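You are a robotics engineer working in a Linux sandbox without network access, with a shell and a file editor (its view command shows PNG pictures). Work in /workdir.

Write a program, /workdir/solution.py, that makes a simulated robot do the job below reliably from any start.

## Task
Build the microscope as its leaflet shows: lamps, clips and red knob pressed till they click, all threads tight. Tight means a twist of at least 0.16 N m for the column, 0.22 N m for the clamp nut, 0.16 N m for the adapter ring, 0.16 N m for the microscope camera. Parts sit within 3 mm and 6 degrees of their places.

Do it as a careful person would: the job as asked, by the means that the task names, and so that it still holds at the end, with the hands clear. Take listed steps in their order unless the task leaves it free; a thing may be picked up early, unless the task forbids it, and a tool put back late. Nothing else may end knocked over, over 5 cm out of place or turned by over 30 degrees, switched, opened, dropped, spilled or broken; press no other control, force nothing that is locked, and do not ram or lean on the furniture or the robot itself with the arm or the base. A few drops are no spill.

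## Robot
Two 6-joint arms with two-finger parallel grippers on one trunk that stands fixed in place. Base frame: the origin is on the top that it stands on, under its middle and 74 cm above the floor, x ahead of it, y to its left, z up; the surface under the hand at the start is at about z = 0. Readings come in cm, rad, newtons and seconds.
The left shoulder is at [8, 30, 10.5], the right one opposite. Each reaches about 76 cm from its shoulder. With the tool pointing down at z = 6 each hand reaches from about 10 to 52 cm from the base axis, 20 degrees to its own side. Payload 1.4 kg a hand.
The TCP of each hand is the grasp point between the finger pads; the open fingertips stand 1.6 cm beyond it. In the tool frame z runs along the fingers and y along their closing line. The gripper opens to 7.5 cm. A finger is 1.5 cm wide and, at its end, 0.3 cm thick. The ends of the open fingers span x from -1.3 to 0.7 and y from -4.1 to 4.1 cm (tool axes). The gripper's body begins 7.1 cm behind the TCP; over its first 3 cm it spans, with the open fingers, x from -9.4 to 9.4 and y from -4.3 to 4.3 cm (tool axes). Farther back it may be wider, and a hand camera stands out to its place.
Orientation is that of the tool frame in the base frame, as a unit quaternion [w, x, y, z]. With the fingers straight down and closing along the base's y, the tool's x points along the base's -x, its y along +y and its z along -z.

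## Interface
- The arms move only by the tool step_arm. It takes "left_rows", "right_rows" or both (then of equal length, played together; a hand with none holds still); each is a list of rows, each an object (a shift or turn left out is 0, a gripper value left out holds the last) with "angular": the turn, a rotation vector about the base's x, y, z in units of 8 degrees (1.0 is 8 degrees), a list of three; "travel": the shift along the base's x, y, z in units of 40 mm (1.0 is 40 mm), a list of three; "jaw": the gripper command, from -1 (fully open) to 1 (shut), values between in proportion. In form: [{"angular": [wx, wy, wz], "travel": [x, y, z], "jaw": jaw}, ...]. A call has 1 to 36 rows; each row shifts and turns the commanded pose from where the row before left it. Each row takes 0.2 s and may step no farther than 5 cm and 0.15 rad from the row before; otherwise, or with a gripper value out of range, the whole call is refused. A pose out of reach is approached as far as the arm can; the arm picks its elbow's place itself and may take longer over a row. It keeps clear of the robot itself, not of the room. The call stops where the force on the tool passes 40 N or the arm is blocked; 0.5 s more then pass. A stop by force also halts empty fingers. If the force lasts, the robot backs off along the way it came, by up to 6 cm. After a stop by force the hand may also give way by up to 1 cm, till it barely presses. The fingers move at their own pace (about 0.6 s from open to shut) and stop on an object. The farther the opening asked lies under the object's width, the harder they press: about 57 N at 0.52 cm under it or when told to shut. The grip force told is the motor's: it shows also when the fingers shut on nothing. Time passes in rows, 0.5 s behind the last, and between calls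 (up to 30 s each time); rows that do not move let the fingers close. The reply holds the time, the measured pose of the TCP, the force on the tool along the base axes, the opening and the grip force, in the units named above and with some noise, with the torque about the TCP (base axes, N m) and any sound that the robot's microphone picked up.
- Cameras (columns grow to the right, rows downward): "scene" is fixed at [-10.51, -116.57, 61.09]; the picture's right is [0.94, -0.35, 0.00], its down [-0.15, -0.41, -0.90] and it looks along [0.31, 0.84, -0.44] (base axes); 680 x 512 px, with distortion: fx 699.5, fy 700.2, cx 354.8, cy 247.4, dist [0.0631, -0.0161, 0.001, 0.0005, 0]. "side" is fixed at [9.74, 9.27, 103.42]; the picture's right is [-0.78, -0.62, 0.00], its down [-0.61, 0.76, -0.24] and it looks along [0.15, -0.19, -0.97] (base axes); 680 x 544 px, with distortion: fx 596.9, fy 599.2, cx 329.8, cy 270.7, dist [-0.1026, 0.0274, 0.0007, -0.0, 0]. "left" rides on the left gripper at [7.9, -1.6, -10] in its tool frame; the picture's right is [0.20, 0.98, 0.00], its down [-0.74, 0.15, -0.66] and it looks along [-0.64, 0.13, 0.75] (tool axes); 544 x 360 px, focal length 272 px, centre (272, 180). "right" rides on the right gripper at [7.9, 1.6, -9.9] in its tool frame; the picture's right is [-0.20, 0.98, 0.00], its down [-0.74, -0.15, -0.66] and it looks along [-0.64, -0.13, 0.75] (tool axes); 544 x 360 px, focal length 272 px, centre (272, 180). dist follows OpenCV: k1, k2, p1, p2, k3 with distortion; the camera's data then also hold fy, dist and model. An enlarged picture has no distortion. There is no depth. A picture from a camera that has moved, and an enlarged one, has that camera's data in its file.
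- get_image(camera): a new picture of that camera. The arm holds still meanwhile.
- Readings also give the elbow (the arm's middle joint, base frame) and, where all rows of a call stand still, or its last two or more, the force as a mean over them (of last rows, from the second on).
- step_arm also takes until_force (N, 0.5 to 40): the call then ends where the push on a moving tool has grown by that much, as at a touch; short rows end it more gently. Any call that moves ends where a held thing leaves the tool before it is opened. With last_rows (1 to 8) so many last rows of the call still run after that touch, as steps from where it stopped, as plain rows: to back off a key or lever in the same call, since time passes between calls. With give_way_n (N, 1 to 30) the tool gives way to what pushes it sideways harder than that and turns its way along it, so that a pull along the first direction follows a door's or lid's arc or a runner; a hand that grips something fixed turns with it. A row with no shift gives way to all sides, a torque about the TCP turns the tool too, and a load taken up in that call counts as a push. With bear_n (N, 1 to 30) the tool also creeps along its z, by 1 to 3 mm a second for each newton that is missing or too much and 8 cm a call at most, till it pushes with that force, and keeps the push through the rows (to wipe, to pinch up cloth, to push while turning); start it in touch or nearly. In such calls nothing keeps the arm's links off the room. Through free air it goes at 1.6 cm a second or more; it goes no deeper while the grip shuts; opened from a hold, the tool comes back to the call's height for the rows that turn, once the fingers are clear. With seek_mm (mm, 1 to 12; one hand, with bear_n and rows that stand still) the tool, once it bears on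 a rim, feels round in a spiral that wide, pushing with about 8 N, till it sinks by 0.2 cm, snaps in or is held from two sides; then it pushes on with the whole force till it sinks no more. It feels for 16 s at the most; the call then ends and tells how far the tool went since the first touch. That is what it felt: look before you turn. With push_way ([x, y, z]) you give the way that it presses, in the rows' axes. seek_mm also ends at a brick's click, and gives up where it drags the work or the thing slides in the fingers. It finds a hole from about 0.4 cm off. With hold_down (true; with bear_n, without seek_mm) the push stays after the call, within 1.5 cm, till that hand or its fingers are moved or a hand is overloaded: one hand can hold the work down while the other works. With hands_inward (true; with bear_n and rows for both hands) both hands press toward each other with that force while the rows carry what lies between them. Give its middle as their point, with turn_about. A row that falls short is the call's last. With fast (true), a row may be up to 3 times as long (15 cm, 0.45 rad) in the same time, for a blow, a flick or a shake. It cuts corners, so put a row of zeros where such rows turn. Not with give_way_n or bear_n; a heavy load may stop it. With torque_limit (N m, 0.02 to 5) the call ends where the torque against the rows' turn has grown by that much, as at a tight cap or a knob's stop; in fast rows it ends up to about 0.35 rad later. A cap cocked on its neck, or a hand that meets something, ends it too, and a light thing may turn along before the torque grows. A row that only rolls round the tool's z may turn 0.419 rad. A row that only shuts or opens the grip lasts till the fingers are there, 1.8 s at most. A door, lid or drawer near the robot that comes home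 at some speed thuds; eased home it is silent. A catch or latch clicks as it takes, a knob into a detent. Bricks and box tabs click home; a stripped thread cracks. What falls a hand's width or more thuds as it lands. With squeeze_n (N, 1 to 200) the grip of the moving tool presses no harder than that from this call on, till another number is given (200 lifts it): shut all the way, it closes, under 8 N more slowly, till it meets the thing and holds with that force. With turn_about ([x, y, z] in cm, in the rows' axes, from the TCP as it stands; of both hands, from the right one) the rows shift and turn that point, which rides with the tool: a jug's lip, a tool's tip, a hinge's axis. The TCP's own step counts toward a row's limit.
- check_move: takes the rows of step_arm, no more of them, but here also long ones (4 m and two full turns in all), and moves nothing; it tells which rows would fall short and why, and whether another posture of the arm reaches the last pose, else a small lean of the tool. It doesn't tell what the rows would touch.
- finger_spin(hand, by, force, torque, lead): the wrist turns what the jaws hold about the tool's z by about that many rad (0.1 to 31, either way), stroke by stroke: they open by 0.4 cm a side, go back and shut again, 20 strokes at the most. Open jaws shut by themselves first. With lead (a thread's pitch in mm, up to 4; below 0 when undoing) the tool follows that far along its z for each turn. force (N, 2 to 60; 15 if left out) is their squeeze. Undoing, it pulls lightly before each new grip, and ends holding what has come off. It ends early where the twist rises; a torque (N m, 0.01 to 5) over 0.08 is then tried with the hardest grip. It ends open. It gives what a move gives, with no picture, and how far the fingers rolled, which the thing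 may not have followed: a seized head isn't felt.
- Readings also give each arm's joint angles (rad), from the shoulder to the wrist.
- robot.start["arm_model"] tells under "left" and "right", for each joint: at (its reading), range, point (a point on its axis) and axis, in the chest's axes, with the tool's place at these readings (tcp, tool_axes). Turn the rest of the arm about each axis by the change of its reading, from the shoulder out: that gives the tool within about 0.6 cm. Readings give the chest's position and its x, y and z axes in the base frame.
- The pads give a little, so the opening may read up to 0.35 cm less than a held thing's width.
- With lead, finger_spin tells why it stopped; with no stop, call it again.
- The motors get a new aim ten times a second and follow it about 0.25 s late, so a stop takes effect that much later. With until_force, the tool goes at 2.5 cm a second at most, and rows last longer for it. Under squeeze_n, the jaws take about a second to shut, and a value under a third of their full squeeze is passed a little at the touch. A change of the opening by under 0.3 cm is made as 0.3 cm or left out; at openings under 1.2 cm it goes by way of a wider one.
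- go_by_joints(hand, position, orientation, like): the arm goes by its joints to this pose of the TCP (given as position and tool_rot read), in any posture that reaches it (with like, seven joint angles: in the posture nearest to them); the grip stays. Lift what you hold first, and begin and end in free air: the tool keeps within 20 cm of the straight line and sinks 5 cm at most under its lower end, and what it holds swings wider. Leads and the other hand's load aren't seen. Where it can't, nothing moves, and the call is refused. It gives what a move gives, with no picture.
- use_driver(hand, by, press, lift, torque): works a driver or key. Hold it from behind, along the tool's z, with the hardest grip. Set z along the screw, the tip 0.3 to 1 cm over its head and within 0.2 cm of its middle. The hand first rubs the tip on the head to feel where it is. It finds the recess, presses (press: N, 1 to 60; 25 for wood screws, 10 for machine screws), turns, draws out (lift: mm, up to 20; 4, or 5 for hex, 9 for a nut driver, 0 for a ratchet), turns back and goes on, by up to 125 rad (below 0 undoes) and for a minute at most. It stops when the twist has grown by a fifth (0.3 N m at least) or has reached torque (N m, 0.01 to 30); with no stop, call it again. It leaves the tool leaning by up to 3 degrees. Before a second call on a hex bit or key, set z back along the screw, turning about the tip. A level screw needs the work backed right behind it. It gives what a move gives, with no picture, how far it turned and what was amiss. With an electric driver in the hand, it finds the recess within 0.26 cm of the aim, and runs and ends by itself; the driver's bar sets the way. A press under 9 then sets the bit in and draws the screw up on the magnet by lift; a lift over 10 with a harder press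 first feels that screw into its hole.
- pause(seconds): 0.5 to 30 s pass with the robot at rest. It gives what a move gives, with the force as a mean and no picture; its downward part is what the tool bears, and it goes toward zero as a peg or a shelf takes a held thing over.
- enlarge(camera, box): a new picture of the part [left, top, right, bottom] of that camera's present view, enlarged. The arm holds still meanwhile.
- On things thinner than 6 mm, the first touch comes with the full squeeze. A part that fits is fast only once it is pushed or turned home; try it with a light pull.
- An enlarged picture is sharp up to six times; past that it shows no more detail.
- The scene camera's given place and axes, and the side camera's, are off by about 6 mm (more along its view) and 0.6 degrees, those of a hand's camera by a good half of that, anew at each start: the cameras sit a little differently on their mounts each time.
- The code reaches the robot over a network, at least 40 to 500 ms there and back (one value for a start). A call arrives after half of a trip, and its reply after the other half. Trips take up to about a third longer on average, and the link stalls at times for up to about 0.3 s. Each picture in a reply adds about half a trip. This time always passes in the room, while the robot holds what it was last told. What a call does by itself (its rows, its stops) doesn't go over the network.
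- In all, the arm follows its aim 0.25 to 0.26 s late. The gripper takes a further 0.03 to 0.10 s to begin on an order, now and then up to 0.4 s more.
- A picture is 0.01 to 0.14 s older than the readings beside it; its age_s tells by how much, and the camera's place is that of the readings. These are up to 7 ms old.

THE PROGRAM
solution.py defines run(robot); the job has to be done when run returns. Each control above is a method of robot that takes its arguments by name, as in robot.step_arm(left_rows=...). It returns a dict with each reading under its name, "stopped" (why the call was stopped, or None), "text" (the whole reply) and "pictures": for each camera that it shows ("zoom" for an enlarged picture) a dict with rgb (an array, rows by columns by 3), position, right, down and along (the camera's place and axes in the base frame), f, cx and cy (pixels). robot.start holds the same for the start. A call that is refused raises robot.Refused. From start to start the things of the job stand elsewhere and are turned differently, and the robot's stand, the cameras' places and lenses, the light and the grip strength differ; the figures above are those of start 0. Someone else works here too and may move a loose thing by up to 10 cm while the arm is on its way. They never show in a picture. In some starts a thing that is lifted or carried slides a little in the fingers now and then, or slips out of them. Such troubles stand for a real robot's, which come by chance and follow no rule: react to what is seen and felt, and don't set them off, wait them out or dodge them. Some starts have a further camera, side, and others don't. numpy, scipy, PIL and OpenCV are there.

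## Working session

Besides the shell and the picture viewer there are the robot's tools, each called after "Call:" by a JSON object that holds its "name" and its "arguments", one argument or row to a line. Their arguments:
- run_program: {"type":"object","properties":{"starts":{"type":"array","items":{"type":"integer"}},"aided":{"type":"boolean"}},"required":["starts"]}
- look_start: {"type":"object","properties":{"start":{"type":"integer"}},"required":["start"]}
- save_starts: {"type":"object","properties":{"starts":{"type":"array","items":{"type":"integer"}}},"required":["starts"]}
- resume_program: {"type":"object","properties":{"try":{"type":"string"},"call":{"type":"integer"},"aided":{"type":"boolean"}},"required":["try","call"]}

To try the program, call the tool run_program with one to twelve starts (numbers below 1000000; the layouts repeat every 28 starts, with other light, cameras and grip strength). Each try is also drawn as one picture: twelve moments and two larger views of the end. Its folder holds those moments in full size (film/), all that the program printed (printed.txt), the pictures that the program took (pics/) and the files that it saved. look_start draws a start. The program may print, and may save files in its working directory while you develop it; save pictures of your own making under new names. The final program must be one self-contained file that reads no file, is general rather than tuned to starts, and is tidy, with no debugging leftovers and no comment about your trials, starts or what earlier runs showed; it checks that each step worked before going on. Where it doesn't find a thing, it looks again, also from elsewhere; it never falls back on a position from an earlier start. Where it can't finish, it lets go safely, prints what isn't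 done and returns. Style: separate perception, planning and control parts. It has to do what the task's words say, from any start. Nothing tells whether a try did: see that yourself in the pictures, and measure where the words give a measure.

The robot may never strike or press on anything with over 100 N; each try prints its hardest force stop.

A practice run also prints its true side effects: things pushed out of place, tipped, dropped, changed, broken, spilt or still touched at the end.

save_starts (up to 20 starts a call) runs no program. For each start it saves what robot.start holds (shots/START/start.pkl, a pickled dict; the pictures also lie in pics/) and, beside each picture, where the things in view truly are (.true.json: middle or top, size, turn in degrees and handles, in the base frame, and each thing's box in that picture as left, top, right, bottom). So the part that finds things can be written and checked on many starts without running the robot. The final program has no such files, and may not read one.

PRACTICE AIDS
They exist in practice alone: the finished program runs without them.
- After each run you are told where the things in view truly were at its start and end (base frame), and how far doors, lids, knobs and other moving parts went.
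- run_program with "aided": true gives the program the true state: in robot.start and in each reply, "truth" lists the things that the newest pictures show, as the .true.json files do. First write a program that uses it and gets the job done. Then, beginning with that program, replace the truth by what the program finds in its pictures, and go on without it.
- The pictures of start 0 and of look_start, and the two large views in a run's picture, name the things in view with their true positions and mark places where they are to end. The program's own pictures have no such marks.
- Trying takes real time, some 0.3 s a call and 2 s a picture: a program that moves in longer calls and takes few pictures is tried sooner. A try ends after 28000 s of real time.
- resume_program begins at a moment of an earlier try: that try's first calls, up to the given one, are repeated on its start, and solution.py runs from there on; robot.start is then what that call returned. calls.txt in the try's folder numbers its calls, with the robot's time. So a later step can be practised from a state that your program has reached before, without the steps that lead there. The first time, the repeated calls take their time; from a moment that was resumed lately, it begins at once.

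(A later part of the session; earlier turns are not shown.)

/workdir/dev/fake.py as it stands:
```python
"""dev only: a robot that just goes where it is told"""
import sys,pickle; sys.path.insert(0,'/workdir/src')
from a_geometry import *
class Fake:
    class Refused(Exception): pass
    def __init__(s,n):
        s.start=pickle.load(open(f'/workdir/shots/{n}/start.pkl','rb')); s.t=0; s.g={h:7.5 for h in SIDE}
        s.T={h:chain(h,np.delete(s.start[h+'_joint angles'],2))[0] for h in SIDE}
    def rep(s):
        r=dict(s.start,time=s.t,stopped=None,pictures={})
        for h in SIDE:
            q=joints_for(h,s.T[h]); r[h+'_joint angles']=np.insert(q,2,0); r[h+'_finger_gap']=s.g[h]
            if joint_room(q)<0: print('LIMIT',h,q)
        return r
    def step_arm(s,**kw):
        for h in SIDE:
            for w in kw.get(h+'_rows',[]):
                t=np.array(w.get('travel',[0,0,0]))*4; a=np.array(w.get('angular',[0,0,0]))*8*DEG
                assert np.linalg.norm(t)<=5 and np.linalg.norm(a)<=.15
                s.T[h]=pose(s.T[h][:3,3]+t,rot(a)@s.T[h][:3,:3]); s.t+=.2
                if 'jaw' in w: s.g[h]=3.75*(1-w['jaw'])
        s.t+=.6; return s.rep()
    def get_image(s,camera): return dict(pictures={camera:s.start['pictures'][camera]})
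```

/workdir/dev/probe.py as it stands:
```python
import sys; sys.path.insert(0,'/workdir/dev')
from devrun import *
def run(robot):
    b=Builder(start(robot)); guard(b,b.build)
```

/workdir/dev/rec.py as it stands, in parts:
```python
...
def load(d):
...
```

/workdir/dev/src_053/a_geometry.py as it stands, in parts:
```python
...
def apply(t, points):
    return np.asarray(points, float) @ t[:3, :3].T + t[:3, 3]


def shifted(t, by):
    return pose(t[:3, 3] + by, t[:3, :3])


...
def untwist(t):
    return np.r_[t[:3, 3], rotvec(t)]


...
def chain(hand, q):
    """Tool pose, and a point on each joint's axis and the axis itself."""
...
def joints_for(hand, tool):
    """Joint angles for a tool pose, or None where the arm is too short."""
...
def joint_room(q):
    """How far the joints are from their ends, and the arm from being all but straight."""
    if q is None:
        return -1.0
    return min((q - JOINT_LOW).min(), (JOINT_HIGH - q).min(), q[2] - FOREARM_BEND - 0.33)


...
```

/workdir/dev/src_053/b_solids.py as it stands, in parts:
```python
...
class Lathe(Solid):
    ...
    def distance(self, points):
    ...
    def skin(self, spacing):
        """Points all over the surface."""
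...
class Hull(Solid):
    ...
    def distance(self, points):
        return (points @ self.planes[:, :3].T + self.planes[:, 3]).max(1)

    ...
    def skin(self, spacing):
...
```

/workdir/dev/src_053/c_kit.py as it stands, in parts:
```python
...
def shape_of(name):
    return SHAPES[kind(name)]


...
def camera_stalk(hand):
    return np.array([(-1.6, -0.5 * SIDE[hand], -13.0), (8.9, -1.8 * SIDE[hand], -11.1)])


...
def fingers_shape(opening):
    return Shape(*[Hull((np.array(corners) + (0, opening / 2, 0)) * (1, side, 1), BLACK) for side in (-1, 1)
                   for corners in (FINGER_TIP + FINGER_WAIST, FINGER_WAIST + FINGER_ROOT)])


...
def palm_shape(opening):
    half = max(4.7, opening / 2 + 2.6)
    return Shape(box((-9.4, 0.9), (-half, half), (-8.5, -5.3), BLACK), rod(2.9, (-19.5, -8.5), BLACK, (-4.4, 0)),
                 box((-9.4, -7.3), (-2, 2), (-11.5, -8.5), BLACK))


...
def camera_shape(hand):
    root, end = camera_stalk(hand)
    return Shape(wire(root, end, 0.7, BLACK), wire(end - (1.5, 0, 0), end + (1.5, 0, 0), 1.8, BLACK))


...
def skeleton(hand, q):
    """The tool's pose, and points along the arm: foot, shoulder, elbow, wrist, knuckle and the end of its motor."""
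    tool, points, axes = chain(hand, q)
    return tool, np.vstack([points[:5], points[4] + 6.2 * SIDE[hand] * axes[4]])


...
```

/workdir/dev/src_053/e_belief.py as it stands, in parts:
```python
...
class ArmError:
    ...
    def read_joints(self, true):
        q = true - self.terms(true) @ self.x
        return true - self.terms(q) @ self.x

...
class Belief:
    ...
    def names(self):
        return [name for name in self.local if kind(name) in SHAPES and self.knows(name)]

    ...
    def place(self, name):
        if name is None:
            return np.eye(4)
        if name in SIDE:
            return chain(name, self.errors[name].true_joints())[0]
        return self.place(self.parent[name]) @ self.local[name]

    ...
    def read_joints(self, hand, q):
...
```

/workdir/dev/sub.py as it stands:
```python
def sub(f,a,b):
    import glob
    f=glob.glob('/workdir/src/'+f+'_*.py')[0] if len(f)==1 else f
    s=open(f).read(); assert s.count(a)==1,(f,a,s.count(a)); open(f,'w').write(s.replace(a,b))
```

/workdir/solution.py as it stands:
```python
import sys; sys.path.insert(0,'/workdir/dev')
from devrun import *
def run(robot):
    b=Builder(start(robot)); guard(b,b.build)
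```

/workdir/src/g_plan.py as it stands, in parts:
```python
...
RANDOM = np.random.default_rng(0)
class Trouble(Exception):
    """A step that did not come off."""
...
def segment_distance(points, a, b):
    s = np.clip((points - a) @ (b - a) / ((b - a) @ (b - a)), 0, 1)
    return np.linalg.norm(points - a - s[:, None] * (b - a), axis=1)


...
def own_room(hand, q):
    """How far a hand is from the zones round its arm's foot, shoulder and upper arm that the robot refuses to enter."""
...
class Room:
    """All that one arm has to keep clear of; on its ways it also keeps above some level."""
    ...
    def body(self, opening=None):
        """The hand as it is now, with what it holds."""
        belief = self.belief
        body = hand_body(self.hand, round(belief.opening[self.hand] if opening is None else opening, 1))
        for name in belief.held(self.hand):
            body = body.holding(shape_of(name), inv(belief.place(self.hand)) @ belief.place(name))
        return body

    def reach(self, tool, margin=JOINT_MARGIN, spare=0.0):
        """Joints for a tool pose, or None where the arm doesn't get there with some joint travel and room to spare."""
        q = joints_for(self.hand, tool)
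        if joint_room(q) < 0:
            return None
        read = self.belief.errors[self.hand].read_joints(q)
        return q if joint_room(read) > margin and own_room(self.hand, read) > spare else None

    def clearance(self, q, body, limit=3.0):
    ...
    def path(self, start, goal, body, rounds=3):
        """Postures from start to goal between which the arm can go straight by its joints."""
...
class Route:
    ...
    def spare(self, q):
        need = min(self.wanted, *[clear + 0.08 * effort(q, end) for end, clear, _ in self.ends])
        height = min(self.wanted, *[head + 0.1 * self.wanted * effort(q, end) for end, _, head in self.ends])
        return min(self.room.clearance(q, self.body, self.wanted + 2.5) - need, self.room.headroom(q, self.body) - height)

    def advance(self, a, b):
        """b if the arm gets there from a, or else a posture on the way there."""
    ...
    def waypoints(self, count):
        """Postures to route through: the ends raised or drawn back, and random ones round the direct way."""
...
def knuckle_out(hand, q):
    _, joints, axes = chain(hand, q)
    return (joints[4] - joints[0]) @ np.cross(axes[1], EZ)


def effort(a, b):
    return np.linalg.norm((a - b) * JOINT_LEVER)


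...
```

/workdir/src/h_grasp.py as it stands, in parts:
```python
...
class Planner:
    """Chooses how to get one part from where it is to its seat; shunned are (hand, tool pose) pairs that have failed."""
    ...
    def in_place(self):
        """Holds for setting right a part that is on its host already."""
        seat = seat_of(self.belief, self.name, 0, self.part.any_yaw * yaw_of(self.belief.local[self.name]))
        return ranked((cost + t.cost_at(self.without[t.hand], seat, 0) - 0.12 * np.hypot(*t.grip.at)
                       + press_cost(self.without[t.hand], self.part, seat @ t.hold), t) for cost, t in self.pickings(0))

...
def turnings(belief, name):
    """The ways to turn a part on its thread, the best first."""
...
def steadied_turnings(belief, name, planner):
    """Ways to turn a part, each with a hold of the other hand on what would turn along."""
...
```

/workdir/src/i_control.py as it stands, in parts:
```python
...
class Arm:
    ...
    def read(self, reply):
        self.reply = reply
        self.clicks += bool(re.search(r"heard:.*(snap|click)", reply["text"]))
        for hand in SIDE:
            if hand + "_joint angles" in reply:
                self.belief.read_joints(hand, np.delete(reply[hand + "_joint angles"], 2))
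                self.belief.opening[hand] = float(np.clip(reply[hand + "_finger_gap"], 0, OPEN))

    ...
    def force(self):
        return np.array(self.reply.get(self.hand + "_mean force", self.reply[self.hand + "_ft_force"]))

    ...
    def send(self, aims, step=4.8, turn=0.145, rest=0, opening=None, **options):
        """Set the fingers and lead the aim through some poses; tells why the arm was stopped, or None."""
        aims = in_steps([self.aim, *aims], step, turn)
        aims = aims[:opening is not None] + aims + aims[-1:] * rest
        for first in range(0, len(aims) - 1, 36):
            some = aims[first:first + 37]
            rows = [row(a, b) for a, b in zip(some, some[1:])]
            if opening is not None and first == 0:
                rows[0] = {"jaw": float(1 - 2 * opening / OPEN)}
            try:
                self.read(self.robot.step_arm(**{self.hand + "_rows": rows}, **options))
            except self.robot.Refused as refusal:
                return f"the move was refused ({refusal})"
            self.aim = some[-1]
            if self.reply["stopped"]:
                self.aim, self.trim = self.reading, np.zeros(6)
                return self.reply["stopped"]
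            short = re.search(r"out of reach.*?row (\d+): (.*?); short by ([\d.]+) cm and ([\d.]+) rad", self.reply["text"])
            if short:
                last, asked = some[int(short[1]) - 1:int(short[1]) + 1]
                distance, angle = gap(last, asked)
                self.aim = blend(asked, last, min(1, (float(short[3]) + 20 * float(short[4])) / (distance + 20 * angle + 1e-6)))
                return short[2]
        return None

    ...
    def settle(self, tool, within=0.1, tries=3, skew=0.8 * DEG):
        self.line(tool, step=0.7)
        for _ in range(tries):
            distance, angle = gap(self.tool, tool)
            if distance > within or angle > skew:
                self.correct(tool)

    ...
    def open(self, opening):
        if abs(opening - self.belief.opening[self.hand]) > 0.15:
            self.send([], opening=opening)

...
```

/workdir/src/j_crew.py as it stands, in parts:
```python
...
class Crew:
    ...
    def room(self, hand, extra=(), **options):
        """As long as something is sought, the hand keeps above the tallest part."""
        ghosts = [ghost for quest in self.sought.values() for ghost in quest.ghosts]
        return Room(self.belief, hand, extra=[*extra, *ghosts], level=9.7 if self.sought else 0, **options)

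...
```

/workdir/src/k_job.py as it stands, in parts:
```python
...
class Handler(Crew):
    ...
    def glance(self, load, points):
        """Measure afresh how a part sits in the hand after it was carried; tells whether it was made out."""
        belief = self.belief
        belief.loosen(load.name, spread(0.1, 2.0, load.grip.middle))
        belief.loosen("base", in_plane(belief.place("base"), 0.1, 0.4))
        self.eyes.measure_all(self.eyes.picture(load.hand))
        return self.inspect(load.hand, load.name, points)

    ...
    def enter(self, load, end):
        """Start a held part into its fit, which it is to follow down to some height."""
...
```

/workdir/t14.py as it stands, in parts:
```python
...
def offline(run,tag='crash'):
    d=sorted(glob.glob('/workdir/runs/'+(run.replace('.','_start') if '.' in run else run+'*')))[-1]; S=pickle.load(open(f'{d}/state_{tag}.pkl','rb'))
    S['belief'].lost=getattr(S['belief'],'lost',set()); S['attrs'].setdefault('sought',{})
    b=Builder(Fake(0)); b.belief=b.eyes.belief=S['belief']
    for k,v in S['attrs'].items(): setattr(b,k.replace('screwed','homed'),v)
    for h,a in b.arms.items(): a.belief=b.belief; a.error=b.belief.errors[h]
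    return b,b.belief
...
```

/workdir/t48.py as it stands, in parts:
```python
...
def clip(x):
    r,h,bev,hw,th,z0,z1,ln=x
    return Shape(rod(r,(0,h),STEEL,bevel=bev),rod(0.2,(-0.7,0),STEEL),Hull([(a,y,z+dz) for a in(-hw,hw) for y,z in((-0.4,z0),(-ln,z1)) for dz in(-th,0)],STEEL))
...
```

```bash
cd /workdir && cat > t54.py <<'EOF'
from t14 import *
from rec import load
import sys
def show(run,tag,calls,hand='right'):
    b,B=offline(run,tag); d=sorted(glob.glob('/workdir/runs/'+run.replace('.','_start')))[-1]
    for n,name,kw,r in load(d):
        if n in calls and name=='step_arm':
            B.read_joints(hand,np.delete(r[hand+'_joint angles'],2)); op=round(r[hand+'_finger_gap'],1); T=B.place(hand)
            out=[]
            for nm,sh in (('fing',fingers_shape(op)),('palm',palm_shape(op)),('cam',camera_shape(hand))):
                P=apply(T,sh.skin(.3))
                ds=sorted((shape_of(o).distance(B.place(o),P,3.0),o) for o in B.names())[:2]
                out.append((nm,'zmin %.2f'%P[:,2].min(),[(o,round(float(x),2)) for x,o in ds]))
            print(n,T[:3,3],r[hand+'_ft_force'],out, 'q',np.round(r[hand+'_joint angles'],2))
show('053.28','collar',range(423,430))
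show('053.54','column',range(527,535))
show('046.13','column',range(397,403))
EOF
python t54.py 2>&1 | cut -c1-330
```

```text
423 [32.96  8.07  3.15] [-1.1, -0.6, 0.2] [('fing', 'zmin 1.66', [('lamp bracket', 0.57), ('adapter', 3.0)]), ('palm', 'zmin 6.49', [('adapter', 3.0), ('base', 3.0)]), ('cam', 'zmin 3.19', [('adapter', 3.0), ('base', 3.0)])] q [0.97 0.38 0.   1.89 0.24 1.74 0.18]
425 [34.64  9.72  2.75] [-1.1, -1.9, 1.7] [('fing', 'zmin 1.25', [('lamp bracket', 0.53), ('adapter', 3.0)]), ('palm', 'zmin 5.85', [('adapter', 3.0), ('base', 3.0)]), ('cam', 'zmin 2.20', [('adapter', 3.0), ('base', 3.0)])] q [0.95 0.44 0.   1.84 0.18 1.74 0.18]
426 [34.81  9.98  2.71] [-1.0, 0.0, 4.7] [('fing', 'zmin 1.22', [('lamp bracket', 0.49), ('adapter', 3.0)]), ('palm', 'zmin 5.82', [('adapter', 3.0), ('base', 3.0)]), ('cam', 'zmin 2.13', [('adapter', 3.0), ('base', 3.0)])] q [0.96 0.45 0.   1.83 0.18 1.74 0.18]
427 [34.81  9.99  2.72] [-0.9, -0.8, 3.8] [('fing', 'zmin 1.22', [('lamp bracket', 0.47), ('adapter', 3.0)]), ('palm', 'zmin 5.82', [('adapter', 3.0), ('base', 3.0)]), ('cam', 'zmin 2.17', [('adapter', 3.0), ('base', 3.0)])] q [0.96 0.45 0.   1.82 0.18 1.74 0.18]
428 [34.72 10.06  2.74] [1.4, 2.7, 4.6] [('fing', 'zmin 1.23', [('lamp bracket', 0.37), ('adapter', 3.0)]), ('palm', 'zmin 5.83', [('adapter', 3.0), ('base', 3.0)]), ('cam', 'zmin 2.23', [('adapter', 3.0), ('base', 3.0)])] q [0.96 0.45 0.   1.82 0.18 1.73 0.18]
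429 [34.28  9.38  1.64] [-1.1, -1.3, 4.1] [('fing', 'zmin 0.16', [('lamp bracket', -0.29), ('adapter', 3.0)]), ('palm', 'zmin 4.95', [('adapter', 3.0), ('base', 3.0)]), ('cam', 'zmin 1.61', [('base', 2.97), ('adapter', 3.0)])] q [0.96 0.46 0.   1.84 0.2  1.73 0.18]
528 [14.8   3.24  3.69] [-0.8, -0.4, 1.6] [('fing', 'zmin 2.15', [('collar', 1.27), ('adapter', 3.0)]), ('palm', 'zmin 7.51', [('adapter', 3.0), ('base', 3.0)]), ('cam', 'zmin 5.38', [('adapter', 3.0), ('base', 3.0)])] q [ 1.36 -0.02  0.    2.26  0.19  1.62  0.01]
530 [15.06  4.34  1.95] [-0.7, -3.2, 0.1] [('fing', 'zmin 0.41', [('collar', 0.49), ('adapter', 3.0)]), ('palm', 'zmin 5.78', [('adapter', 3.0), ('base', 3.0)]), ('cam', 'zmin 3.67', [('adapter', 3.0), ('base', 3.0)])] q [1.35 0.06 0.   2.26 0.12 1.62 0.01]
531 [15.07  4.38  1.97] [-1.3, -3.5, 3.1] [('fing', 'zmin 0.43', [('collar', 0.49), ('adapter', 3.0)]), ('palm', 'zmin 5.79', [('adapter', 3.0), ('base', 3.0)]), ('cam', 'zmin 3.66', [('adapter', 3.0), ('base', 3.0)])] q [1.35 0.06 0.   2.26 0.11 1.62 0.01]
532 [15.11  4.71  2.09] [0.6, 1.3, 1.7] [('fing', 'zmin 0.56', [('collar', 0.57), ('adapter', 3.0)]), ('palm', 'zmin 5.89', [('adapter', 3.0), ('base', 3.0)]), ('cam', 'zmin 3.68', [('adapter', 3.0), ('base', 3.0)])] q [1.35 0.06 0.   2.25 0.11 1.62 0.01]
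533 [15.17  5.13  1.9 ] [-0.9, -4.3, 6.2] [('fing', 'zmin 0.35', [('collar', 0.61), ('adapter', 3.0)]), ('palm', 'zmin 5.62', [('adapter', 3.0), ('base', 3.0)]), ('cam', 'zmin 3.32', [('adapter', 3.0), ('base', 3.0)])] q [1.35 0.08 0.   2.25 0.08 1.61 0.01]
534 [15.2   5.3   1.93] [-0.3, -0.7, 2.5] [('fing', 'zmin 0.39', [('collar', -0.08), ('adapter', 3.0)]), ('palm', 'zmin 5.63', [('adapter', 3.0), ('base', 3.0)]), ('cam', 'zmin 3.30', [('adapter', 3.0), ('base', 3.0)])] q [1.35 0.08 0.   2.25 0.08 1.61 0.01]
397 [12.58  5.19  3.37] [0.2, -1.3, -0.9] [('fing', 'zmin 1.83', [('collar', 1.06), ('adapter', 3.0)]), ('palm', 'zmin 7.18', [('adapter', 3.0), ('base', 3.0)]), ('cam', 'zmin 5.07', [('adapter', 3.0), ('base', 3.0)])] q [ 1.36  0.04  0.    2.23  0.23  1.51 -0.11]
399 [12.75  6.4   1.95] [1.2, -2.7, 4.9] [('fing', 'zmin 0.41', [('collar', 0.38), ('adapter', 3.0)]), ('palm', 'zmin 5.74', [('adapter', 3.0), ('base', 3.0)]), ('cam', 'zmin 3.55', [('adapter', 3.0), ('base', 3.0)])] q [ 1.36  0.11  0.    2.22  0.16  1.51 -0.1 ]
400 [12.76  6.41  1.91] [0.2, -4.1, 2.2] [('fing', 'zmin 0.35', [('collar', 0.39), ('adapter', 3.0)]), ('palm', 'zmin 5.72', [('adapter', 3.0), ('base', 3.0)]), ('cam', 'zmin 3.69', [('adapter', 3.0), ('base', 3.0)])] q [ 1.36  0.12  0.    2.21  0.18  1.51 -0.1 ]
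401 [12.84  6.48  1.93] [-0.4, -5.2, 5.2] [('fing', 'zmin 0.38', [('collar', 0.47), ('adapter', 3.0)]), ('palm', 'zmin 5.75', [('adapter', 3.0), ('base', 3.0)]), ('cam', 'zmin 3.70', [('adapter', 3.0), ('base', 3.0)])] q [ 1.36  0.12  0.    2.2   0.18  1.51 -0.1 ]
402 [13.02  7.43  2.14] [0.4, -0.9, 2.4] [('fing', 'zmin 0.62', [('collar', 0.6), ('adapter', 3.0)]), ('palm', 'zmin 5.84', [('adapter', 3.0), ('base', 3.0)]), ('cam', 'zmin 3.35', [('adapter', 3.0), ('base', 3.0)])] q [ 1.36  0.13  0.    2.2   0.13  1.52 -0.1 ]
```

```bash
cd /workdir && cat > e8.py <<'EOF'
import sys; sys.path.insert(0,'dev')
from sub import sub
sub('i','''        """Settle at a pose, or just short of it where the robot goes no farther."""
        try:
            self.settle(tool, 0.12)
        except Trouble:
            if gap(self.tool, tool)[0] > 0.6:
                raise
''','''        """Settle at a pose, or at least near it."""
        with suppress(Trouble):
            self.settle(tool, 0.12)
        if gap(self.tool, tool)[0] > 0.7:
            raise Trouble(f"the {self.hand} hand doesn't get to its hold")
''')
EOF
python e8.py; (python dev/smoke.py 3 4 5 25 > o1.txt 2>&1 & python dev/smoke.py 6 7 8 27 > o2.txt 2>&1; wait); cat o1.txt o2.txt | cut -c1-600
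```

```text
3 OK 19 calls 525 cpu 111 rss 125 ['D:monitot']
4 OK 19 calls 518 cpu 82 rss 130 ['D:monitoh']
5 OK 19 calls 520 cpu 87 rss 135 ['D:monitot']
25 OK 19 calls 599 cpu 117 rss 142 ['TROUBLE no free path for the right arm', 'TROUBLE no free path for the right arm', 'D:monitot', 'D:monitoh', 'TROUBLE no free path for the right arm', 'TROUBLE no free path for the right arm', 'TROUBLE no free path for the right arm', 'TROUBLE no free path for the right arm']
6 OK 19 calls 524 cpu 112 rss 124 ['D:monitot']
7 OK 19 calls 549 cpu 94 rss 134 ['D:screent', 'D:nutt', 'D:monitot']
8 OK 19 calls 544 cpu 89 rss 137 ['D:screent', 'D:nutt', 'D:monitot']
27 OK 19 calls 520 cpu 87 rss 138 ['D:monitot']
```

```bash
cd /workdir && cat > t55.py <<'EOF'
import sys,traceback; sys.argv=['x','-v']; sys.path[:0]=['dev']
import smoke
from smoke import *
op=Room.path
def path(s,a,g,body,rounds=3):
    try: return op(s,a,g,body,rounds)
    except NoWay:
        if rounds>1:
            print('   NOPATH',s.hand,[f.name for f in traceback.extract_stack()[-6:-1]],'start',a,'%.2f'%s.clearance(a,body),chain(s.hand,a)[0][:3,3],'goal',g,'%.2f'%s.clearance(g,body),chain(s.hand,g)[0][:3,3],'other',s.belief.place(OTHER[s.hand])[:3,3],flush=True)
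            import pickle; pickle.dump((s.belief,s.hand,a,g),open('v/nopath%d.pkl'%path.n,'wb')); path.n+=1
        raise
path.n=0
Room.path=path
smoke.run(25)
EOF
python t55.py 2>&1 | grep -v " turn \| push \|squaring\|END\|found" | awk '/TAKE washer/{f=1} f' | cut -c1-300
```

```text
222 TAKE washer right 28.0 72.0 -0.3 (0, 0)
236 TAKE nut right 42.0 48.0 0.5 (0, 0)
249 TAKE screen bracket right -28.0 0.0 -1.1 (13.5, 0.88)
254 TURN nut left 63.0 84.0 0.5
275 TAKE lens left 70.0 60.0 6.8 (0, 0)
287 nudged [-0.92 -0.75  2.86 -2.79  3.94 -0.4 ] [-0.5 -0.3  0. ]
289 nudged [-0.95 -0.77 -0.78 -2.79  3.94 -0.4 ] [-0.5 -0.3  0. ]
291 nudged [-0.97 -0.78 -2.21 -2.79  3.93 -0.4 ] [-0.5 -0.3  0. ]
297 TAKE adapter right 42.0 84.0 0.2 (0, 0)
308 TURN adapter left 77.0 126.0 0.2
343 TAKE camera right 35.0 90.0 1.2 (0, 0)
354 RATCHET 36.0 108.0 88.0 168.0
354 TURN camera left 70.0 108.0 2.8
398 TAKE lens right 88.0 168.0 6.2 (0, 0)
   NOPATH right ['ratchet', 'tighten', 'dismiss_holder', 'park', 'go'] start [-0.36 -1.02  2.76  0.08  0.14 -0.26] 1.18 [ 24.94 -19.73  19.15] goal [-0.69 -0.44  1.83  1.33  1.57  0.  ] 3.00 [ 21.11 -42.56  21.  ] other [ 25.97 -16.25  24.68]
412 TROUBLE no free path for the right arm
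418 RATCHET 72.0 108.0 85.9 136.6
418 TURN camera left 70.0 108.0 2.8
   NOPATH right ['tighten', 'close_on', 'hover', 'go', 'go'] start [-0.69 -0.44  1.83  1.33  1.57  0.  ] 3.00 [ 21.11 -42.56  21.  ] goal [ 0.72 -1.48  2.77  0.36  1.77  0.01] 0.62 [ 23.77 -18.56  19.26] other [ 26.18 -16.19  24.74]
   NOPATH right ['tighten', 'close_on', 'hover', 'go', 'go'] start [-0.69 -0.44  1.83  1.33  1.57  0.  ] 3.00 [ 21.11 -42.56  21.  ] goal [ 0.72 -1.48  2.77  0.36  1.77  0.01] 0.40 [ 23.77 -18.56  19.26] other [ 26.18 -16.19  24.74]
438 TROUBLE no free path for the right arm
443 RATCHET 36.0 108.0 88.9 165.2
443 TURN camera left 70.0 108.0 2.8
   NOPATH right ['tighten', 'close_on', 'hover', 'go', 'go'] start [-0.69 -0.44  1.83  1.33  1.57  0.  ] 3.00 [ 21.11 -42.56  21.  ] goal [-0.36 -1.1   2.83 -0.05  0.19 -0.1 ] 1.18 [ 24.8  -19.67  19.1 ] other [ 25.93 -16.34  24.8 ]
   NOPATH right ['tighten', 'close_on', 'hover', 'go', 'go'] start [-0.69 -0.44  1.83  1.33  1.57  0.  ] 3.00 [ 21.11 -42.56  21.  ] goal [-0.36 -1.1   2.83 -0.05  0.19 -0.1 ] 0.63 [ 24.8  -19.67  19.1 ] other [ 25.93 -16.34  24.8 ]
463 TROUBLE no free path for the right arm
468 RATCHET 72.0 108.0 86.8 133.8
468 TURN camera left 70.0 108.0 2.8
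   NOPATH right ['tighten', 'close_on', 'hover', 'go', 'go'] start [-0.69 -0.44  1.83  1.33  1.57  0.  ] 3.00 [ 21.11 -42.56  21.  ] goal [ 0.91 -1.49  2.79  0.33  2.    0.03] 1.08 [ 23.69 -18.43  19.21] other [ 26.18 -16.19  24.74]
   NOPATH right ['tighten', 'close_on', 'hover', 'go', 'go'] start [-0.69 -0.44  1.83  1.33  1.57  0.  ] 3.00 [ 21.11 -42.56  21.  ] goal [ 0.91 -1.49  2.79  0.33  2.    0.03] 0.41 [ 23.69 -18.43  19.21] other [ 26.18 -16.19  24.74]
488 TROUBLE no free path for the right arm
493 RATCHET 24.0 108.0 89.7 174.3
493 TURN camera left 70.0 108.0 2.8
513 TROUBLE no way to take the lens
518 RATCHET 36.0 108.0 87.6 166.9
518 TURN camera left 70.0 108.0 2.8
   NOPATH right ['tighten', 'close_on', 'hover', 'go', 'go'] start [-0.69 -0.44  1.83  1.33  1.57  0.  ] 3.00 [ 21.11 -42.56  21.  ] goal [-0.36 -1.04  2.76  0.1   0.16 -0.25] 1.18 [ 24.89 -19.7   19.17] other [ 25.93 -16.34  24.8 ]
   NOPATH right ['tighten', 'close_on', 'hover', 'go', 'go'] start [-0.69 -0.44  1.83  1.33  1.57  0.  ] 3.00 [ 21.11 -42.56  21.  ] goal [-0.36 -1.04  2.76  0.1   0.16 -0.25] 0.56 [ 24.89 -19.7   19.17] other [ 25.93 -16.34  24.8 ]
538 TROUBLE no free path for the right arm
543 RATCHET 84.0 120.0 85.6 135.5
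543 TURN camera left 77.0 120.0 2.8
   NOPATH right ['tighten', 'close_on', 'hover', 'go', 'go'] start [-0.69 -0.44  1.83  1.33  1.57  0.  ] 3.00 [ 21.11 -42.56  21.  ] goal [ 0.79 -1.47  2.77  0.36  1.85  0.02] 0.71 [ 23.74 -18.51  19.28] other [ 26.26 -16.32  24.57]
   NOPATH right ['tighten', 'close_on', 'hover', 'go', 'go'] start [-0.69 -0.44  1.83  1.33  1.57  0.  ] 3.00 [ 21.11 -42.56  21.  ] goal [ 0.79 -1.47  2.77  0.36  1.85  0.02] 0.30 [ 23.74 -18.51  19.28] other [ 26.26 -16.32  24.57]
563 TROUBLE no free path for the right arm
568 RATCHET 24.0 108.0 88.5 176.1
568 TURN camera left 70.0 108.0 2.8
588 TROUBLE no way to take the lens
25 FAIL no way to take the lens 17 calls 588 cpu 118 rss 124 ['TROUBLE no free path for the right arm', 'TROUBLE no free path for the right arm', 'TROUBLE no free path for the right arm', 'TROUBLE no free path for the right arm', 'TROUBLE no way to take the lens', 'TROUBLE no free path for the right
```

```bash
cd /workdir && cat > t56.py <<'EOF'
import sys,pickle,time; sys.path[:0]=['dev','src']
from m_build import *
np.set_printoptions(suppress=True,precision=2,linewidth=200)
B,hand,a,g=pickle.load(open('v/nopath1.pkl','rb'))
print('base',untwist(B.place('base'))*SHOW,'lens',B.place('lens')[:3,3],'col',B.place('column')[:3,3], 'sb', apply(B.place('screen bracket'),np.array([13.,0,0])))
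for t in turnings(B,'camera'): print(t.hand,t.grip.tip,round(t.lean/DEG),round(t.length/DEG),round(t.first/DEG),end=' | ')
print()
P=lambda n:Planner(B,n)
for c,t in P('lens').in_place():
    if t.grip.spare:
        T=B.place('lens')@t.hold; q=joints_for(t.hand,T); print(t.hand,'%.1f'%c,round(t.heading/DEG),round(t.lean/DEG),q,'own %.1f'%own_room(t.hand,q), 'knuckle %.1f'%knuckle_out(t.hand,q))
for c,(tu,ta) in steadied_turnings(B,'camera',P)[:30]: print('%.2f'%c,tu.hand,round(tu.lean/DEG),round(tu.length/DEG),round(ta.heading/DEG),round(ta.lean/DEG),end=' | ')
EOF
python t56.py
```

```text
base [ 28.9  -17.2    0.    -0.    -0.   -94.01] lens [ 26.41 -17.03  12.26] col [ 36.38 -17.72   2.58] sb [ 35.47 -30.69  19.27]
left 1.2 77 126 -108 | left 1.2 84 126 -108 | left 2.0 84 126 -108 | left 2.8 84 126 -108 | left 2.0 77 120 -108 | left 2.8 77 120 -108 | left 1.2 70 114 -114 | left 2.0 70 114 -114 | left 2.8 70 108 -114 | left 1.2 63 102 -120 | left 2.0 63 102 -120 | right 1.2 56 96 -24 | left 2.8 63 96 -120 | right 1.2 63 96 -24 | right 2.0 63 96 -24 | right 1.2 70 96 -24 | 
right 3.9 132 83 [ 0.8  -1.26  2.75  0.2   1.93  0.05] own 4.2 knuckle 8.2
right 4.0 132 88 [ 0.83 -1.34  2.84  0.11  1.95  0.01] own 4.6 knuckle 7.7
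right 4.0 120 83 [ 1.11 -1.12  2.74  0.14  2.43  0.14] own 5.4 knuckle 10.2
right 4.1 120 88 [ 1.15 -1.18  2.84 -0.03  2.48  0.05] own 5.1 knuckle 9.9
right 4.1 108 83 [ 1.25 -0.92  2.67  0.17  2.78  0.33] own 6.8 knuckle 13.2
right 4.2 108 88 [ 1.29 -0.96  2.8  -0.16  2.83  0.11] own 6.5 knuckle 13.0
right 4.2 144 83 [ 0.38 -1.27  2.75  0.21  1.3  -0.03] own 3.3 knuckle 8.1
right 4.4 144 88 [ 0.36 -1.35  2.84  0.12  1.28 -0.01] own 4.1 knuckle 7.6
left 4.7 72 83 [ 1.39  0.22  1.98 -0.45  2.35  0.12] own inf knuckle 38.5
left 4.7 72 88 [ 1.4   0.24  2.05 -0.67  2.37  0.04] own inf knuckle 38.1
left 4.7 84 83 [ 1.44  0.31  1.83 -0.34  2.61  0.21] own inf knuckle 41.2
left 4.8 84 88 [ 1.45  0.34  1.92 -0.61  2.63  0.06] own inf knuckle 40.9
left 4.8 96 83 [ 1.47  0.43  1.62 -0.06  2.84  0.4 ] own inf knuckle 44.3
left 4.9 96 88 [ 1.48  0.45  1.74 -0.49  2.87  0.13] own inf knuckle 44.2
right 5.0 156 88 [ 0.02 -1.21  2.84 -0.    0.72 -0.04] own 4.4 knuckle 9.5
right 5.0 96 83 [ 1.3  -0.6   2.44  0.69  2.99  0.95] own 8.8 knuckle 16.5
left 5.0 60 83 [ 1.32  0.15  2.07 -0.51  2.07  0.07] own inf knuckle 36.4
left 5.0 60 88 [ 1.32  0.17  2.15 -0.7   2.08  0.02] own inf knuckle 35.9
left 5.2 348 83 [ 0.86  0.39  1.71 -0.19  0.38 -0.31] own inf knuckle 43.1
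right 5.3 156 83 [ 0.06 -1.15  2.74  0.15  0.77 -0.13] own 3.6 knuckle 9.9
right 5.3 168 88 [-0.15 -0.99  2.81 -0.15  0.35 -0.1 ] own 5.5 knuckle 12.5
left 5.5 0 88 [ 0.89  0.3   1.97 -0.64  0.6  -0.05] own inf knuckle 39.8
left 5.6 48 88 [ 1.23  0.13  2.2  -0.72  1.78  0.01] own inf knuckle 34.7
left 5.6 0 83 [ 0.9   0.28  1.89 -0.39  0.62 -0.17] own inf knuckle 40.1
left 5.6 348 88 [ 0.85  0.41  1.81 -0.55  0.35 -0.09] own inf knuckle 43.0
left 5.7 36 88 [ 1.13  0.12  2.21 -0.72  1.47 -0.  ] own inf knuckle 34.5
left 5.7 12 88 [ 0.95  0.21  2.09 -0.69  0.87 -0.03] own inf knuckle 37.2
left 5.7 24 88 [ 1.03  0.15  2.17 -0.71  1.16 -0.02] own inf knuckle 35.4
left 5.8 108 83 [1.48 0.71 1.03 0.95 3.01 1.12] own inf knuckle 47.7
left 6.1 48 83 [ 1.23  0.11  2.13 -0.54  1.78  0.03] own inf knuckle 35.2
left 6.3 12 83 [ 0.96  0.19  2.02 -0.48  0.89 -0.1 ] own inf knuckle 37.6
right 6.4 180 88 [-0.2  -0.75  2.68  0.03  0.09 -0.39] own 7.4 knuckle 16.0
right 6.5 180 83 [-0.17 -0.67  2.5   0.54  0.17 -0.79] own 7.0 knuckle 16.0
0.69 left 70 72 168 88 | 0.75 left 77 72 168 88 | 0.79 left 70 60 156 88 | 0.81 left 84 72 168 88 | 0.82 left 70 84 180 88 | 0.82 left 70 48 144 88 | 0.84 left 63 60 168 88 | 0.85 left 77 60 156 88 | 0.88 left 77 84 180 88 | 0.88 left 77 48 144 88 | 0.91 left 84 60 156 88 | 0.92 left 70 36 132 88 | 0.94 left 63 48 156 88 | 0.94 left 84 84 180 88 | 0.94 left 84 48 144 88 | 0.97 left 63 72 180 88 | 0.97 left 63 36 144 88 | 0.98 left 77 36 132 88 | 1.04 left 84 36 132 88 | 1.61 left 63 36 180 83 | 1.67 left 70 36 180 83 | 1.73 left 77 36 180 83 | 1.79 left 84 36 180 83 | 
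```

```bash
cd /workdir && cat > t57.py <<'EOF'
import sys,pickle,time; sys.path[:0]=['dev','src']
from m_build import *
np.set_printoptions(suppress=True,precision=2,linewidth=200)
def parts(room,q,body):
    tool, joints = skeleton(room.hand, q); middles=apply(tool, body.middles); points=apply(tool,body.points)
    own = np.minimum(segment_distance(middles, joints[0], joints[1]) - 4.6, segment_distance(middles, joints[1], joints[2]) - 3.8) - 0.6 * body.reaches
    lens = apply(tool, camera_stalk(room.hand)[1:])
    links = np.vstack([np.linspace(joints[1], joints[2], 8)[2:], np.linspace(joints[2], joints[3], 9)[1:], np.linspace(joints[4], joints[5], 3)])
    o=[own.min(),own_room(room.hand,q)+.8,segment_distance(lens, joints[2], joints[3])[0] - 4.6]
    for tree,ap in room.trees: o+=[(tree.query(points)[0]-body.radii-ap).min(),tree.query(links)[0].min()-LINK_RADIUS-ap]
    return np.array(o)
if __name__=='__main__':
  for k in (0,1):
    B,hand,a,g=pickle.load(open('v/nopath%d.pkl'%k,'rb')); room=Room(B,hand); body=room.body()
    print('own, own_room, cam, things hand/links, other hand/links')
    for s in np.linspace(0,1,9): q=a+s*(g-a); print(parts(room,q,body),'%.1f'%knuckle_out(hand,q),chain(hand,q)[0][:3,3])
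EOF
python t57.py
```

```text
own, own_room, cam, things hand/links, other hand/links
[ 3.55  4.68 12.73  1.18 12.73  1.8  12.03] 11.9 [ 24.94 -19.73  19.15]
[ 3.04  3.99 12.94  0.24 13.27  0.45 12.49] 12.6 [ 27.49 -22.33  19.85]
[ 3.06  3.89 13.13  1.92 13.79  3.01 12.58] 13.3 [ 29.24 -25.33  20.09]
[ 3.7   4.48 13.21  1.56 14.57  5.15 12.43] 14.0 [ 30.08 -28.55  20.03]
[ 4.92  5.52 12.97  2.93 15.57  6.89 12.72] 14.6 [ 29.95 -31.82  19.82]
[ 6.03  6.73 12.36  3.47 16.66  8.98 13.13] 15.2 [ 28.88 -34.97  19.64]
[ 6.51  7.74 11.4   4.96 16.84 11.18 13.52] 15.8 [ 26.95 -37.87  19.68]
[ 6.47   inf 10.09  8.33 16.88 13.24 13.89] 16.4 [ 24.3  -40.42  20.09]
[ 6.1    inf  8.44 11.57 16.83 15.   14.17] 16.9 [ 21.11 -42.56  21.  ]
own, own_room, cam, things hand/links, other hand/links
[ 6.1    inf  8.44 11.57 16.83 15.47 16.09] 16.9 [ 21.11 -42.56  21.  ]
[ 5.92  7.33  9.98  9.01 17.06 12.71 15.6 ] 14.6 [ 22.86 -40.04  20.63]
[ 5.38  6.64 11.31  7.26 14.8   9.96 13.69] 12.5 [ 24.27 -37.3   20.29]
[ 4.41  4.83 12.4   6.74 12.81  7.68 11.53] 10.6 [ 25.31 -34.38  19.99]
[ 2.57  3.36 13.24  4.89 11.65  5.04  9.49] 8.9 [ 25.94 -31.3   19.74]
[ 1.21  1.74 13.8   2.2  11.16  2.5   8.32] 7.5 [ 26.12 -28.12  19.54]
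[ 0.02  0.85 14.09  1.16 11.23  1.12  8.46] 6.3 [ 25.84 -24.89  19.39]
[-0.28  1.09 14.14  0.05 11.78  0.09  9.56] 5.5 [ 25.06 -21.68  19.3 ]
[ 0.62  2.4  14.15  1.2  12.56  1.4  11.16] 4.9 [ 23.77 -18.56  19.26]
```

```bash
cd /workdir && cat > t58.py <<'EOF'
import sys,pickle,time,glob; sys.path[:0]=['dev','src']
from m_build import *
import g_plan
for f in sorted(glob.glob('v/nopath*.pkl'))[::2][:6]+['v/nopath1.pkl']:
    B,hand,a,g=pickle.load(open(f,'rb')); room=Room(B,hand); body=room.body(); out=[]
    for k in range(4):
        t=time.process_time()
        try: p=room.path(a,g,body); r='%d/%.0f'%(len(p),sum(effort(x,y) for x,y in zip(p,p[1:])))
        except NoWay: r='no'
        out.append('%s %.1fs'%(r,time.process_time()-t))
    print(f,'%.1f %.1f'%(knuckle_out(hand,a),knuckle_out(hand,g)),out,flush=True)
EOF
python t58.py
cat > e8.py <<'EOF'
import sys; sys.path.insert(0,'dev')
from sub import sub
sub('g','''    def waypoints(self, count):
        """Postures to route through: the ends raised or drawn back, and random ones round the direct way."""
        tools = [chain(self.room.hand, q)[0] for q in (self.start, self.goal)]
        found = [self.room.reach(shifted(tool, far * (-tool[:3, 2] if back else EZ)))
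                 for far in (2.5, 6) for back in (False, True) for tool in tools]
        for _ in range(count):
            s, wide = np.clip(RANDOM.uniform(-0.3, 1.3), 0, 1), RANDOM.uniform(0.1, 1.3)
            aside = wide * RANDOM.normal((0, -0.25, -0.1, -0.1, 0, 0), (0.2, 0.3, 0.3, 0.3, 0.25, 0.3))
            found.append(np.clip(self.start + s * (self.goal - self.start) + aside, JOINT_LOW + 0.12, JOINT_HIGH - 0.12))
        return (q for q in found if joint_room(q) > 0 and knuckle_out(self.room.hand, q) > 7 and self.spare(q) > 0.2)

    def search(self, count):
        if self.advance(self.start, self.goal) is self.goal:
            return [self.start, self.goal]
        trees = [[self.start]], [[self.goal]]
        for target in self.waypoints(count):
            branches = []
''','''    def waypoints(self, count, trees):
        """Postures to route through: the ends raised or drawn back, and random ones round the direct way or those reached."""
        tools = [chain(self.room.hand, q)[0] for q in (self.start, self.goal)]
        for far, back, tool in product((2.5, 6), (False, True), tools):
            yield self.room.reach(shifted(tool, far * (-tool[:3, 2] if back else EZ)))
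        for i in range(count):
            s, wide = np.clip(RANDOM.uniform(-0.3, 1.3), 0, 1), RANDOM.uniform(0.1, 1.3)
            middle = self.start + s * (self.goal - self.start) - wide * np.array([0, 0.25, 0.1, 0.1, 0, 0])
            if i > 60 and i % 2:
                tree = min(trees, key=len)
                middle, wide = tree[RANDOM.integers(len(tree))][-1], 0.6 * wide
            yield np.clip(RANDOM.normal(middle, wide * np.array([0.2, 0.3, 0.3, 0.3, 0.25, 0.3])), JOINT_LOW + 0.12, JOINT_HIGH - 0.12)

    def is_open(self, q):
        return joint_room(q) > 0 and knuckle_out(self.room.hand, q) > 7 and self.spare(q) > 0.2

    def search(self, count):
        if self.advance(self.start, self.goal) is self.goal:
            return [self.start, self.goal]
        trees = [[self.start]], [[self.goal]]
        for target in filter(self.is_open, self.waypoints(count, trees)):
            branches = []
''')
EOF
python e8.py; echo; python t58.py
```

```text
v/nopath0.pkl 11.9 16.9 ['4/71 2.0s', 'no 2.1s', 'no 2.1s', 'no 2.0s']
v/nopath10.pkl 16.9 5.1 ['no 0.9s', 'no 0.9s', 'no 0.9s', 'no 0.8s']
v/nopath3.pkl 16.9 10.9 ['4/78 2.3s', '4/76 1.7s', '3/86 1.3s', 'no 1.9s']
v/nopath5.pkl 16.9 5.1 ['no 0.8s', 'no 0.8s', 'no 0.9s', 'no 0.9s']
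v/nopath7.pkl 16.9 11.5 ['no 1.7s', 'no 1.8s', 'no 1.9s', 'no 1.8s']
v/nopath9.pkl 16.9 5.1 ['no 0.9s', 'no 0.9s', 'no 0.9s', 'no 0.9s']
v/nopath1.pkl 16.9 4.9 ['no 0.9s', 'no 0.9s', 'no 0.9s', 'no 0.9s']

v/nopath0.pkl 11.9 16.9 ['4/62 1.3s', '3/85 1.5s', '5/78 1.5s', '5/73 1.4s']
v/nopath10.pkl 16.9 5.1 ['no 0.6s', 'no 0.6s', 'no 0.6s', 'no 0.6s']
v/nopath3.pkl 16.9 10.9 ['4/84 1.2s', '3/84 1.4s', '4/80 1.5s', '4/89 1.5s']
v/nopath5.pkl 16.9 5.1 ['no 0.7s', 'no 0.6s', 'no 0.6s', 'no 0.6s']
v/nopath7.pkl 16.9 11.5 ['4/68 1.5s', '4/73 1.7s', '5/81 1.7s', '4/86 1.5s']
v/nopath9.pkl 16.9 5.1 ['no 0.7s', 'no 0.7s', 'no 0.6s', 'no 0.6s']
v/nopath1.pkl 16.9 4.9 ['no 0.6s', 'no 0.6s', 'no 0.6s', 'no 0.6s']
```

```bash
cd /workdir && cat > t59.py <<'EOF'
import sys,pickle,time,glob; sys.path[:0]=['dev','src']
from m_build import *
from rec import load
for d in sorted(glob.glob('runs/053_*')+glob.glob('runs/046_*')):
    m=(99,)
    for n,name,kw,r in load(d):
        if name=='step_arm':
            for h in SIDE:
                if h+'_rows' in kw: m=min(m,(round(knuckle_out(h,np.delete(r[h+'_joint angles'],2)),1),n,h[0]))
    print(d[5:].replace('_start','.'),*m,end=' | ')
EOF
python t59.py
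```

```text
046.12 15.0 35 r | 046.13 11.2 1054 r | 046.14 9.3 262 r | 046.15 14.7 22 l | 046.16 16.8 197 r | 046.17 13.0 1154 r | 046.18 8.9 1200 l | 046.20 8.9 918 r | 046.21 8.3 929 r | 046.22 12.6 1183 r | 053.23 10.6 1064 r | 053.24 9.9 1098 r | 053.25 13.5 32 l | 053.28 11.4 94 r | 053.29 11.8 1052 r | 053.30 9.4 909 r | 053.42 10.8 970 r | 053.43 10.1 44 l | 053.44 10.7 611 r | 053.47 9.9 1145 l | 053.54 13.1 718 l | 053.55 14.8 34 r | 
```

```bash
cd /workdir && cat > e8.py <<'EOF'
import sys; sys.path.insert(0,'dev')
from sub import sub
sub('g','''def knuckle_out(hand, q):
    _, joints, axes = chain(hand, q)
    return (joints[4] - joints[0]) @ np.cross(axes[1], EZ)


''','')
sub('g','''def own_room(hand, q):
    """How far a hand is from the zones round its arm's foot, shoulder and upper arm that the robot refuses to enter."""
    if q[2] + 0.3 * q[3] < 2.3:
        return np.inf
''','''def knuckle_out(hand, q):
    """How far out the wrist is from the arm's first axis, near which the arm's postures are ill defined."""
    _, joints, axes = chain(hand, q)
    return (joints[4] - joints[0]) @ np.cross(axes[1], EZ)


def own_room(hand, q):
    """How far a hand is from the zones round its arm's foot, shoulder and upper arm that the robot refuses to enter."""
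    if q[2] + 0.3 * q[3] < 2.3:
        return np.inf
''')
sub('g','''    return (np.min([foot, shoulder, segment_distance(points, joints[1], joints[2]) - 4.5], axis=0) + slack).min()
''','''    zones = np.min([foot, shoulder, segment_distance(points, joints[1], joints[2]) - 4.5], axis=0)
    return min((zones + slack).min(), knuckle_out(hand, q) - 7.3)
''')
EOF
python e8.py; (python dev/smoke.py 25 25 9 10 > o1.txt 2>&1 & python dev/smoke.py 11 24 23 20 > o2.txt 2>&1; wait); cat o1.txt o2.txt | cut -c1-500
```

```text
25 OK 19 calls 543 cpu 116 rss 124 ['D:monitot', 'D:monitoh', 'TROUBLE no free path for the right arm']
25 OK 19 calls 541 cpu 118 rss 135 ['D:monitot', 'D:monitoh', 'TROUBLE no free path for the right arm']
9 OK 19 calls 525 cpu 104 rss 140 ['D:monitot']
10 OK 19 calls 532 cpu 104 rss 143 ['D:screent', 'D:monitoh']
11 OK 19 calls 518 cpu 102 rss 124 ['D:monitoh']
24 OK 19 calls 534 cpu 127 rss 138 ['TROUBLE no way to take the lamp 2', 'D:screenh', 'D:monitot']
23 OK 19 calls 537 cpu 109 rss 138 ['D:monitot']
20 OK 19 calls 534 cpu 118 rss 139 ['D:screenh', 'D:monitot']
```

```bash
cd /workdir && cp dev/probe.py solution.py && rm -rf dev/src_054 && cp -r src dev/src_054
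python dev/build.py /workdir/v/sol.py && ls runs | tail -3 && df -h /workdir | tail -1
```

```text
3193 lines
053_start47
053_start54
053_start55
/dev/vda        252G  7.2G   74G   9% /
```

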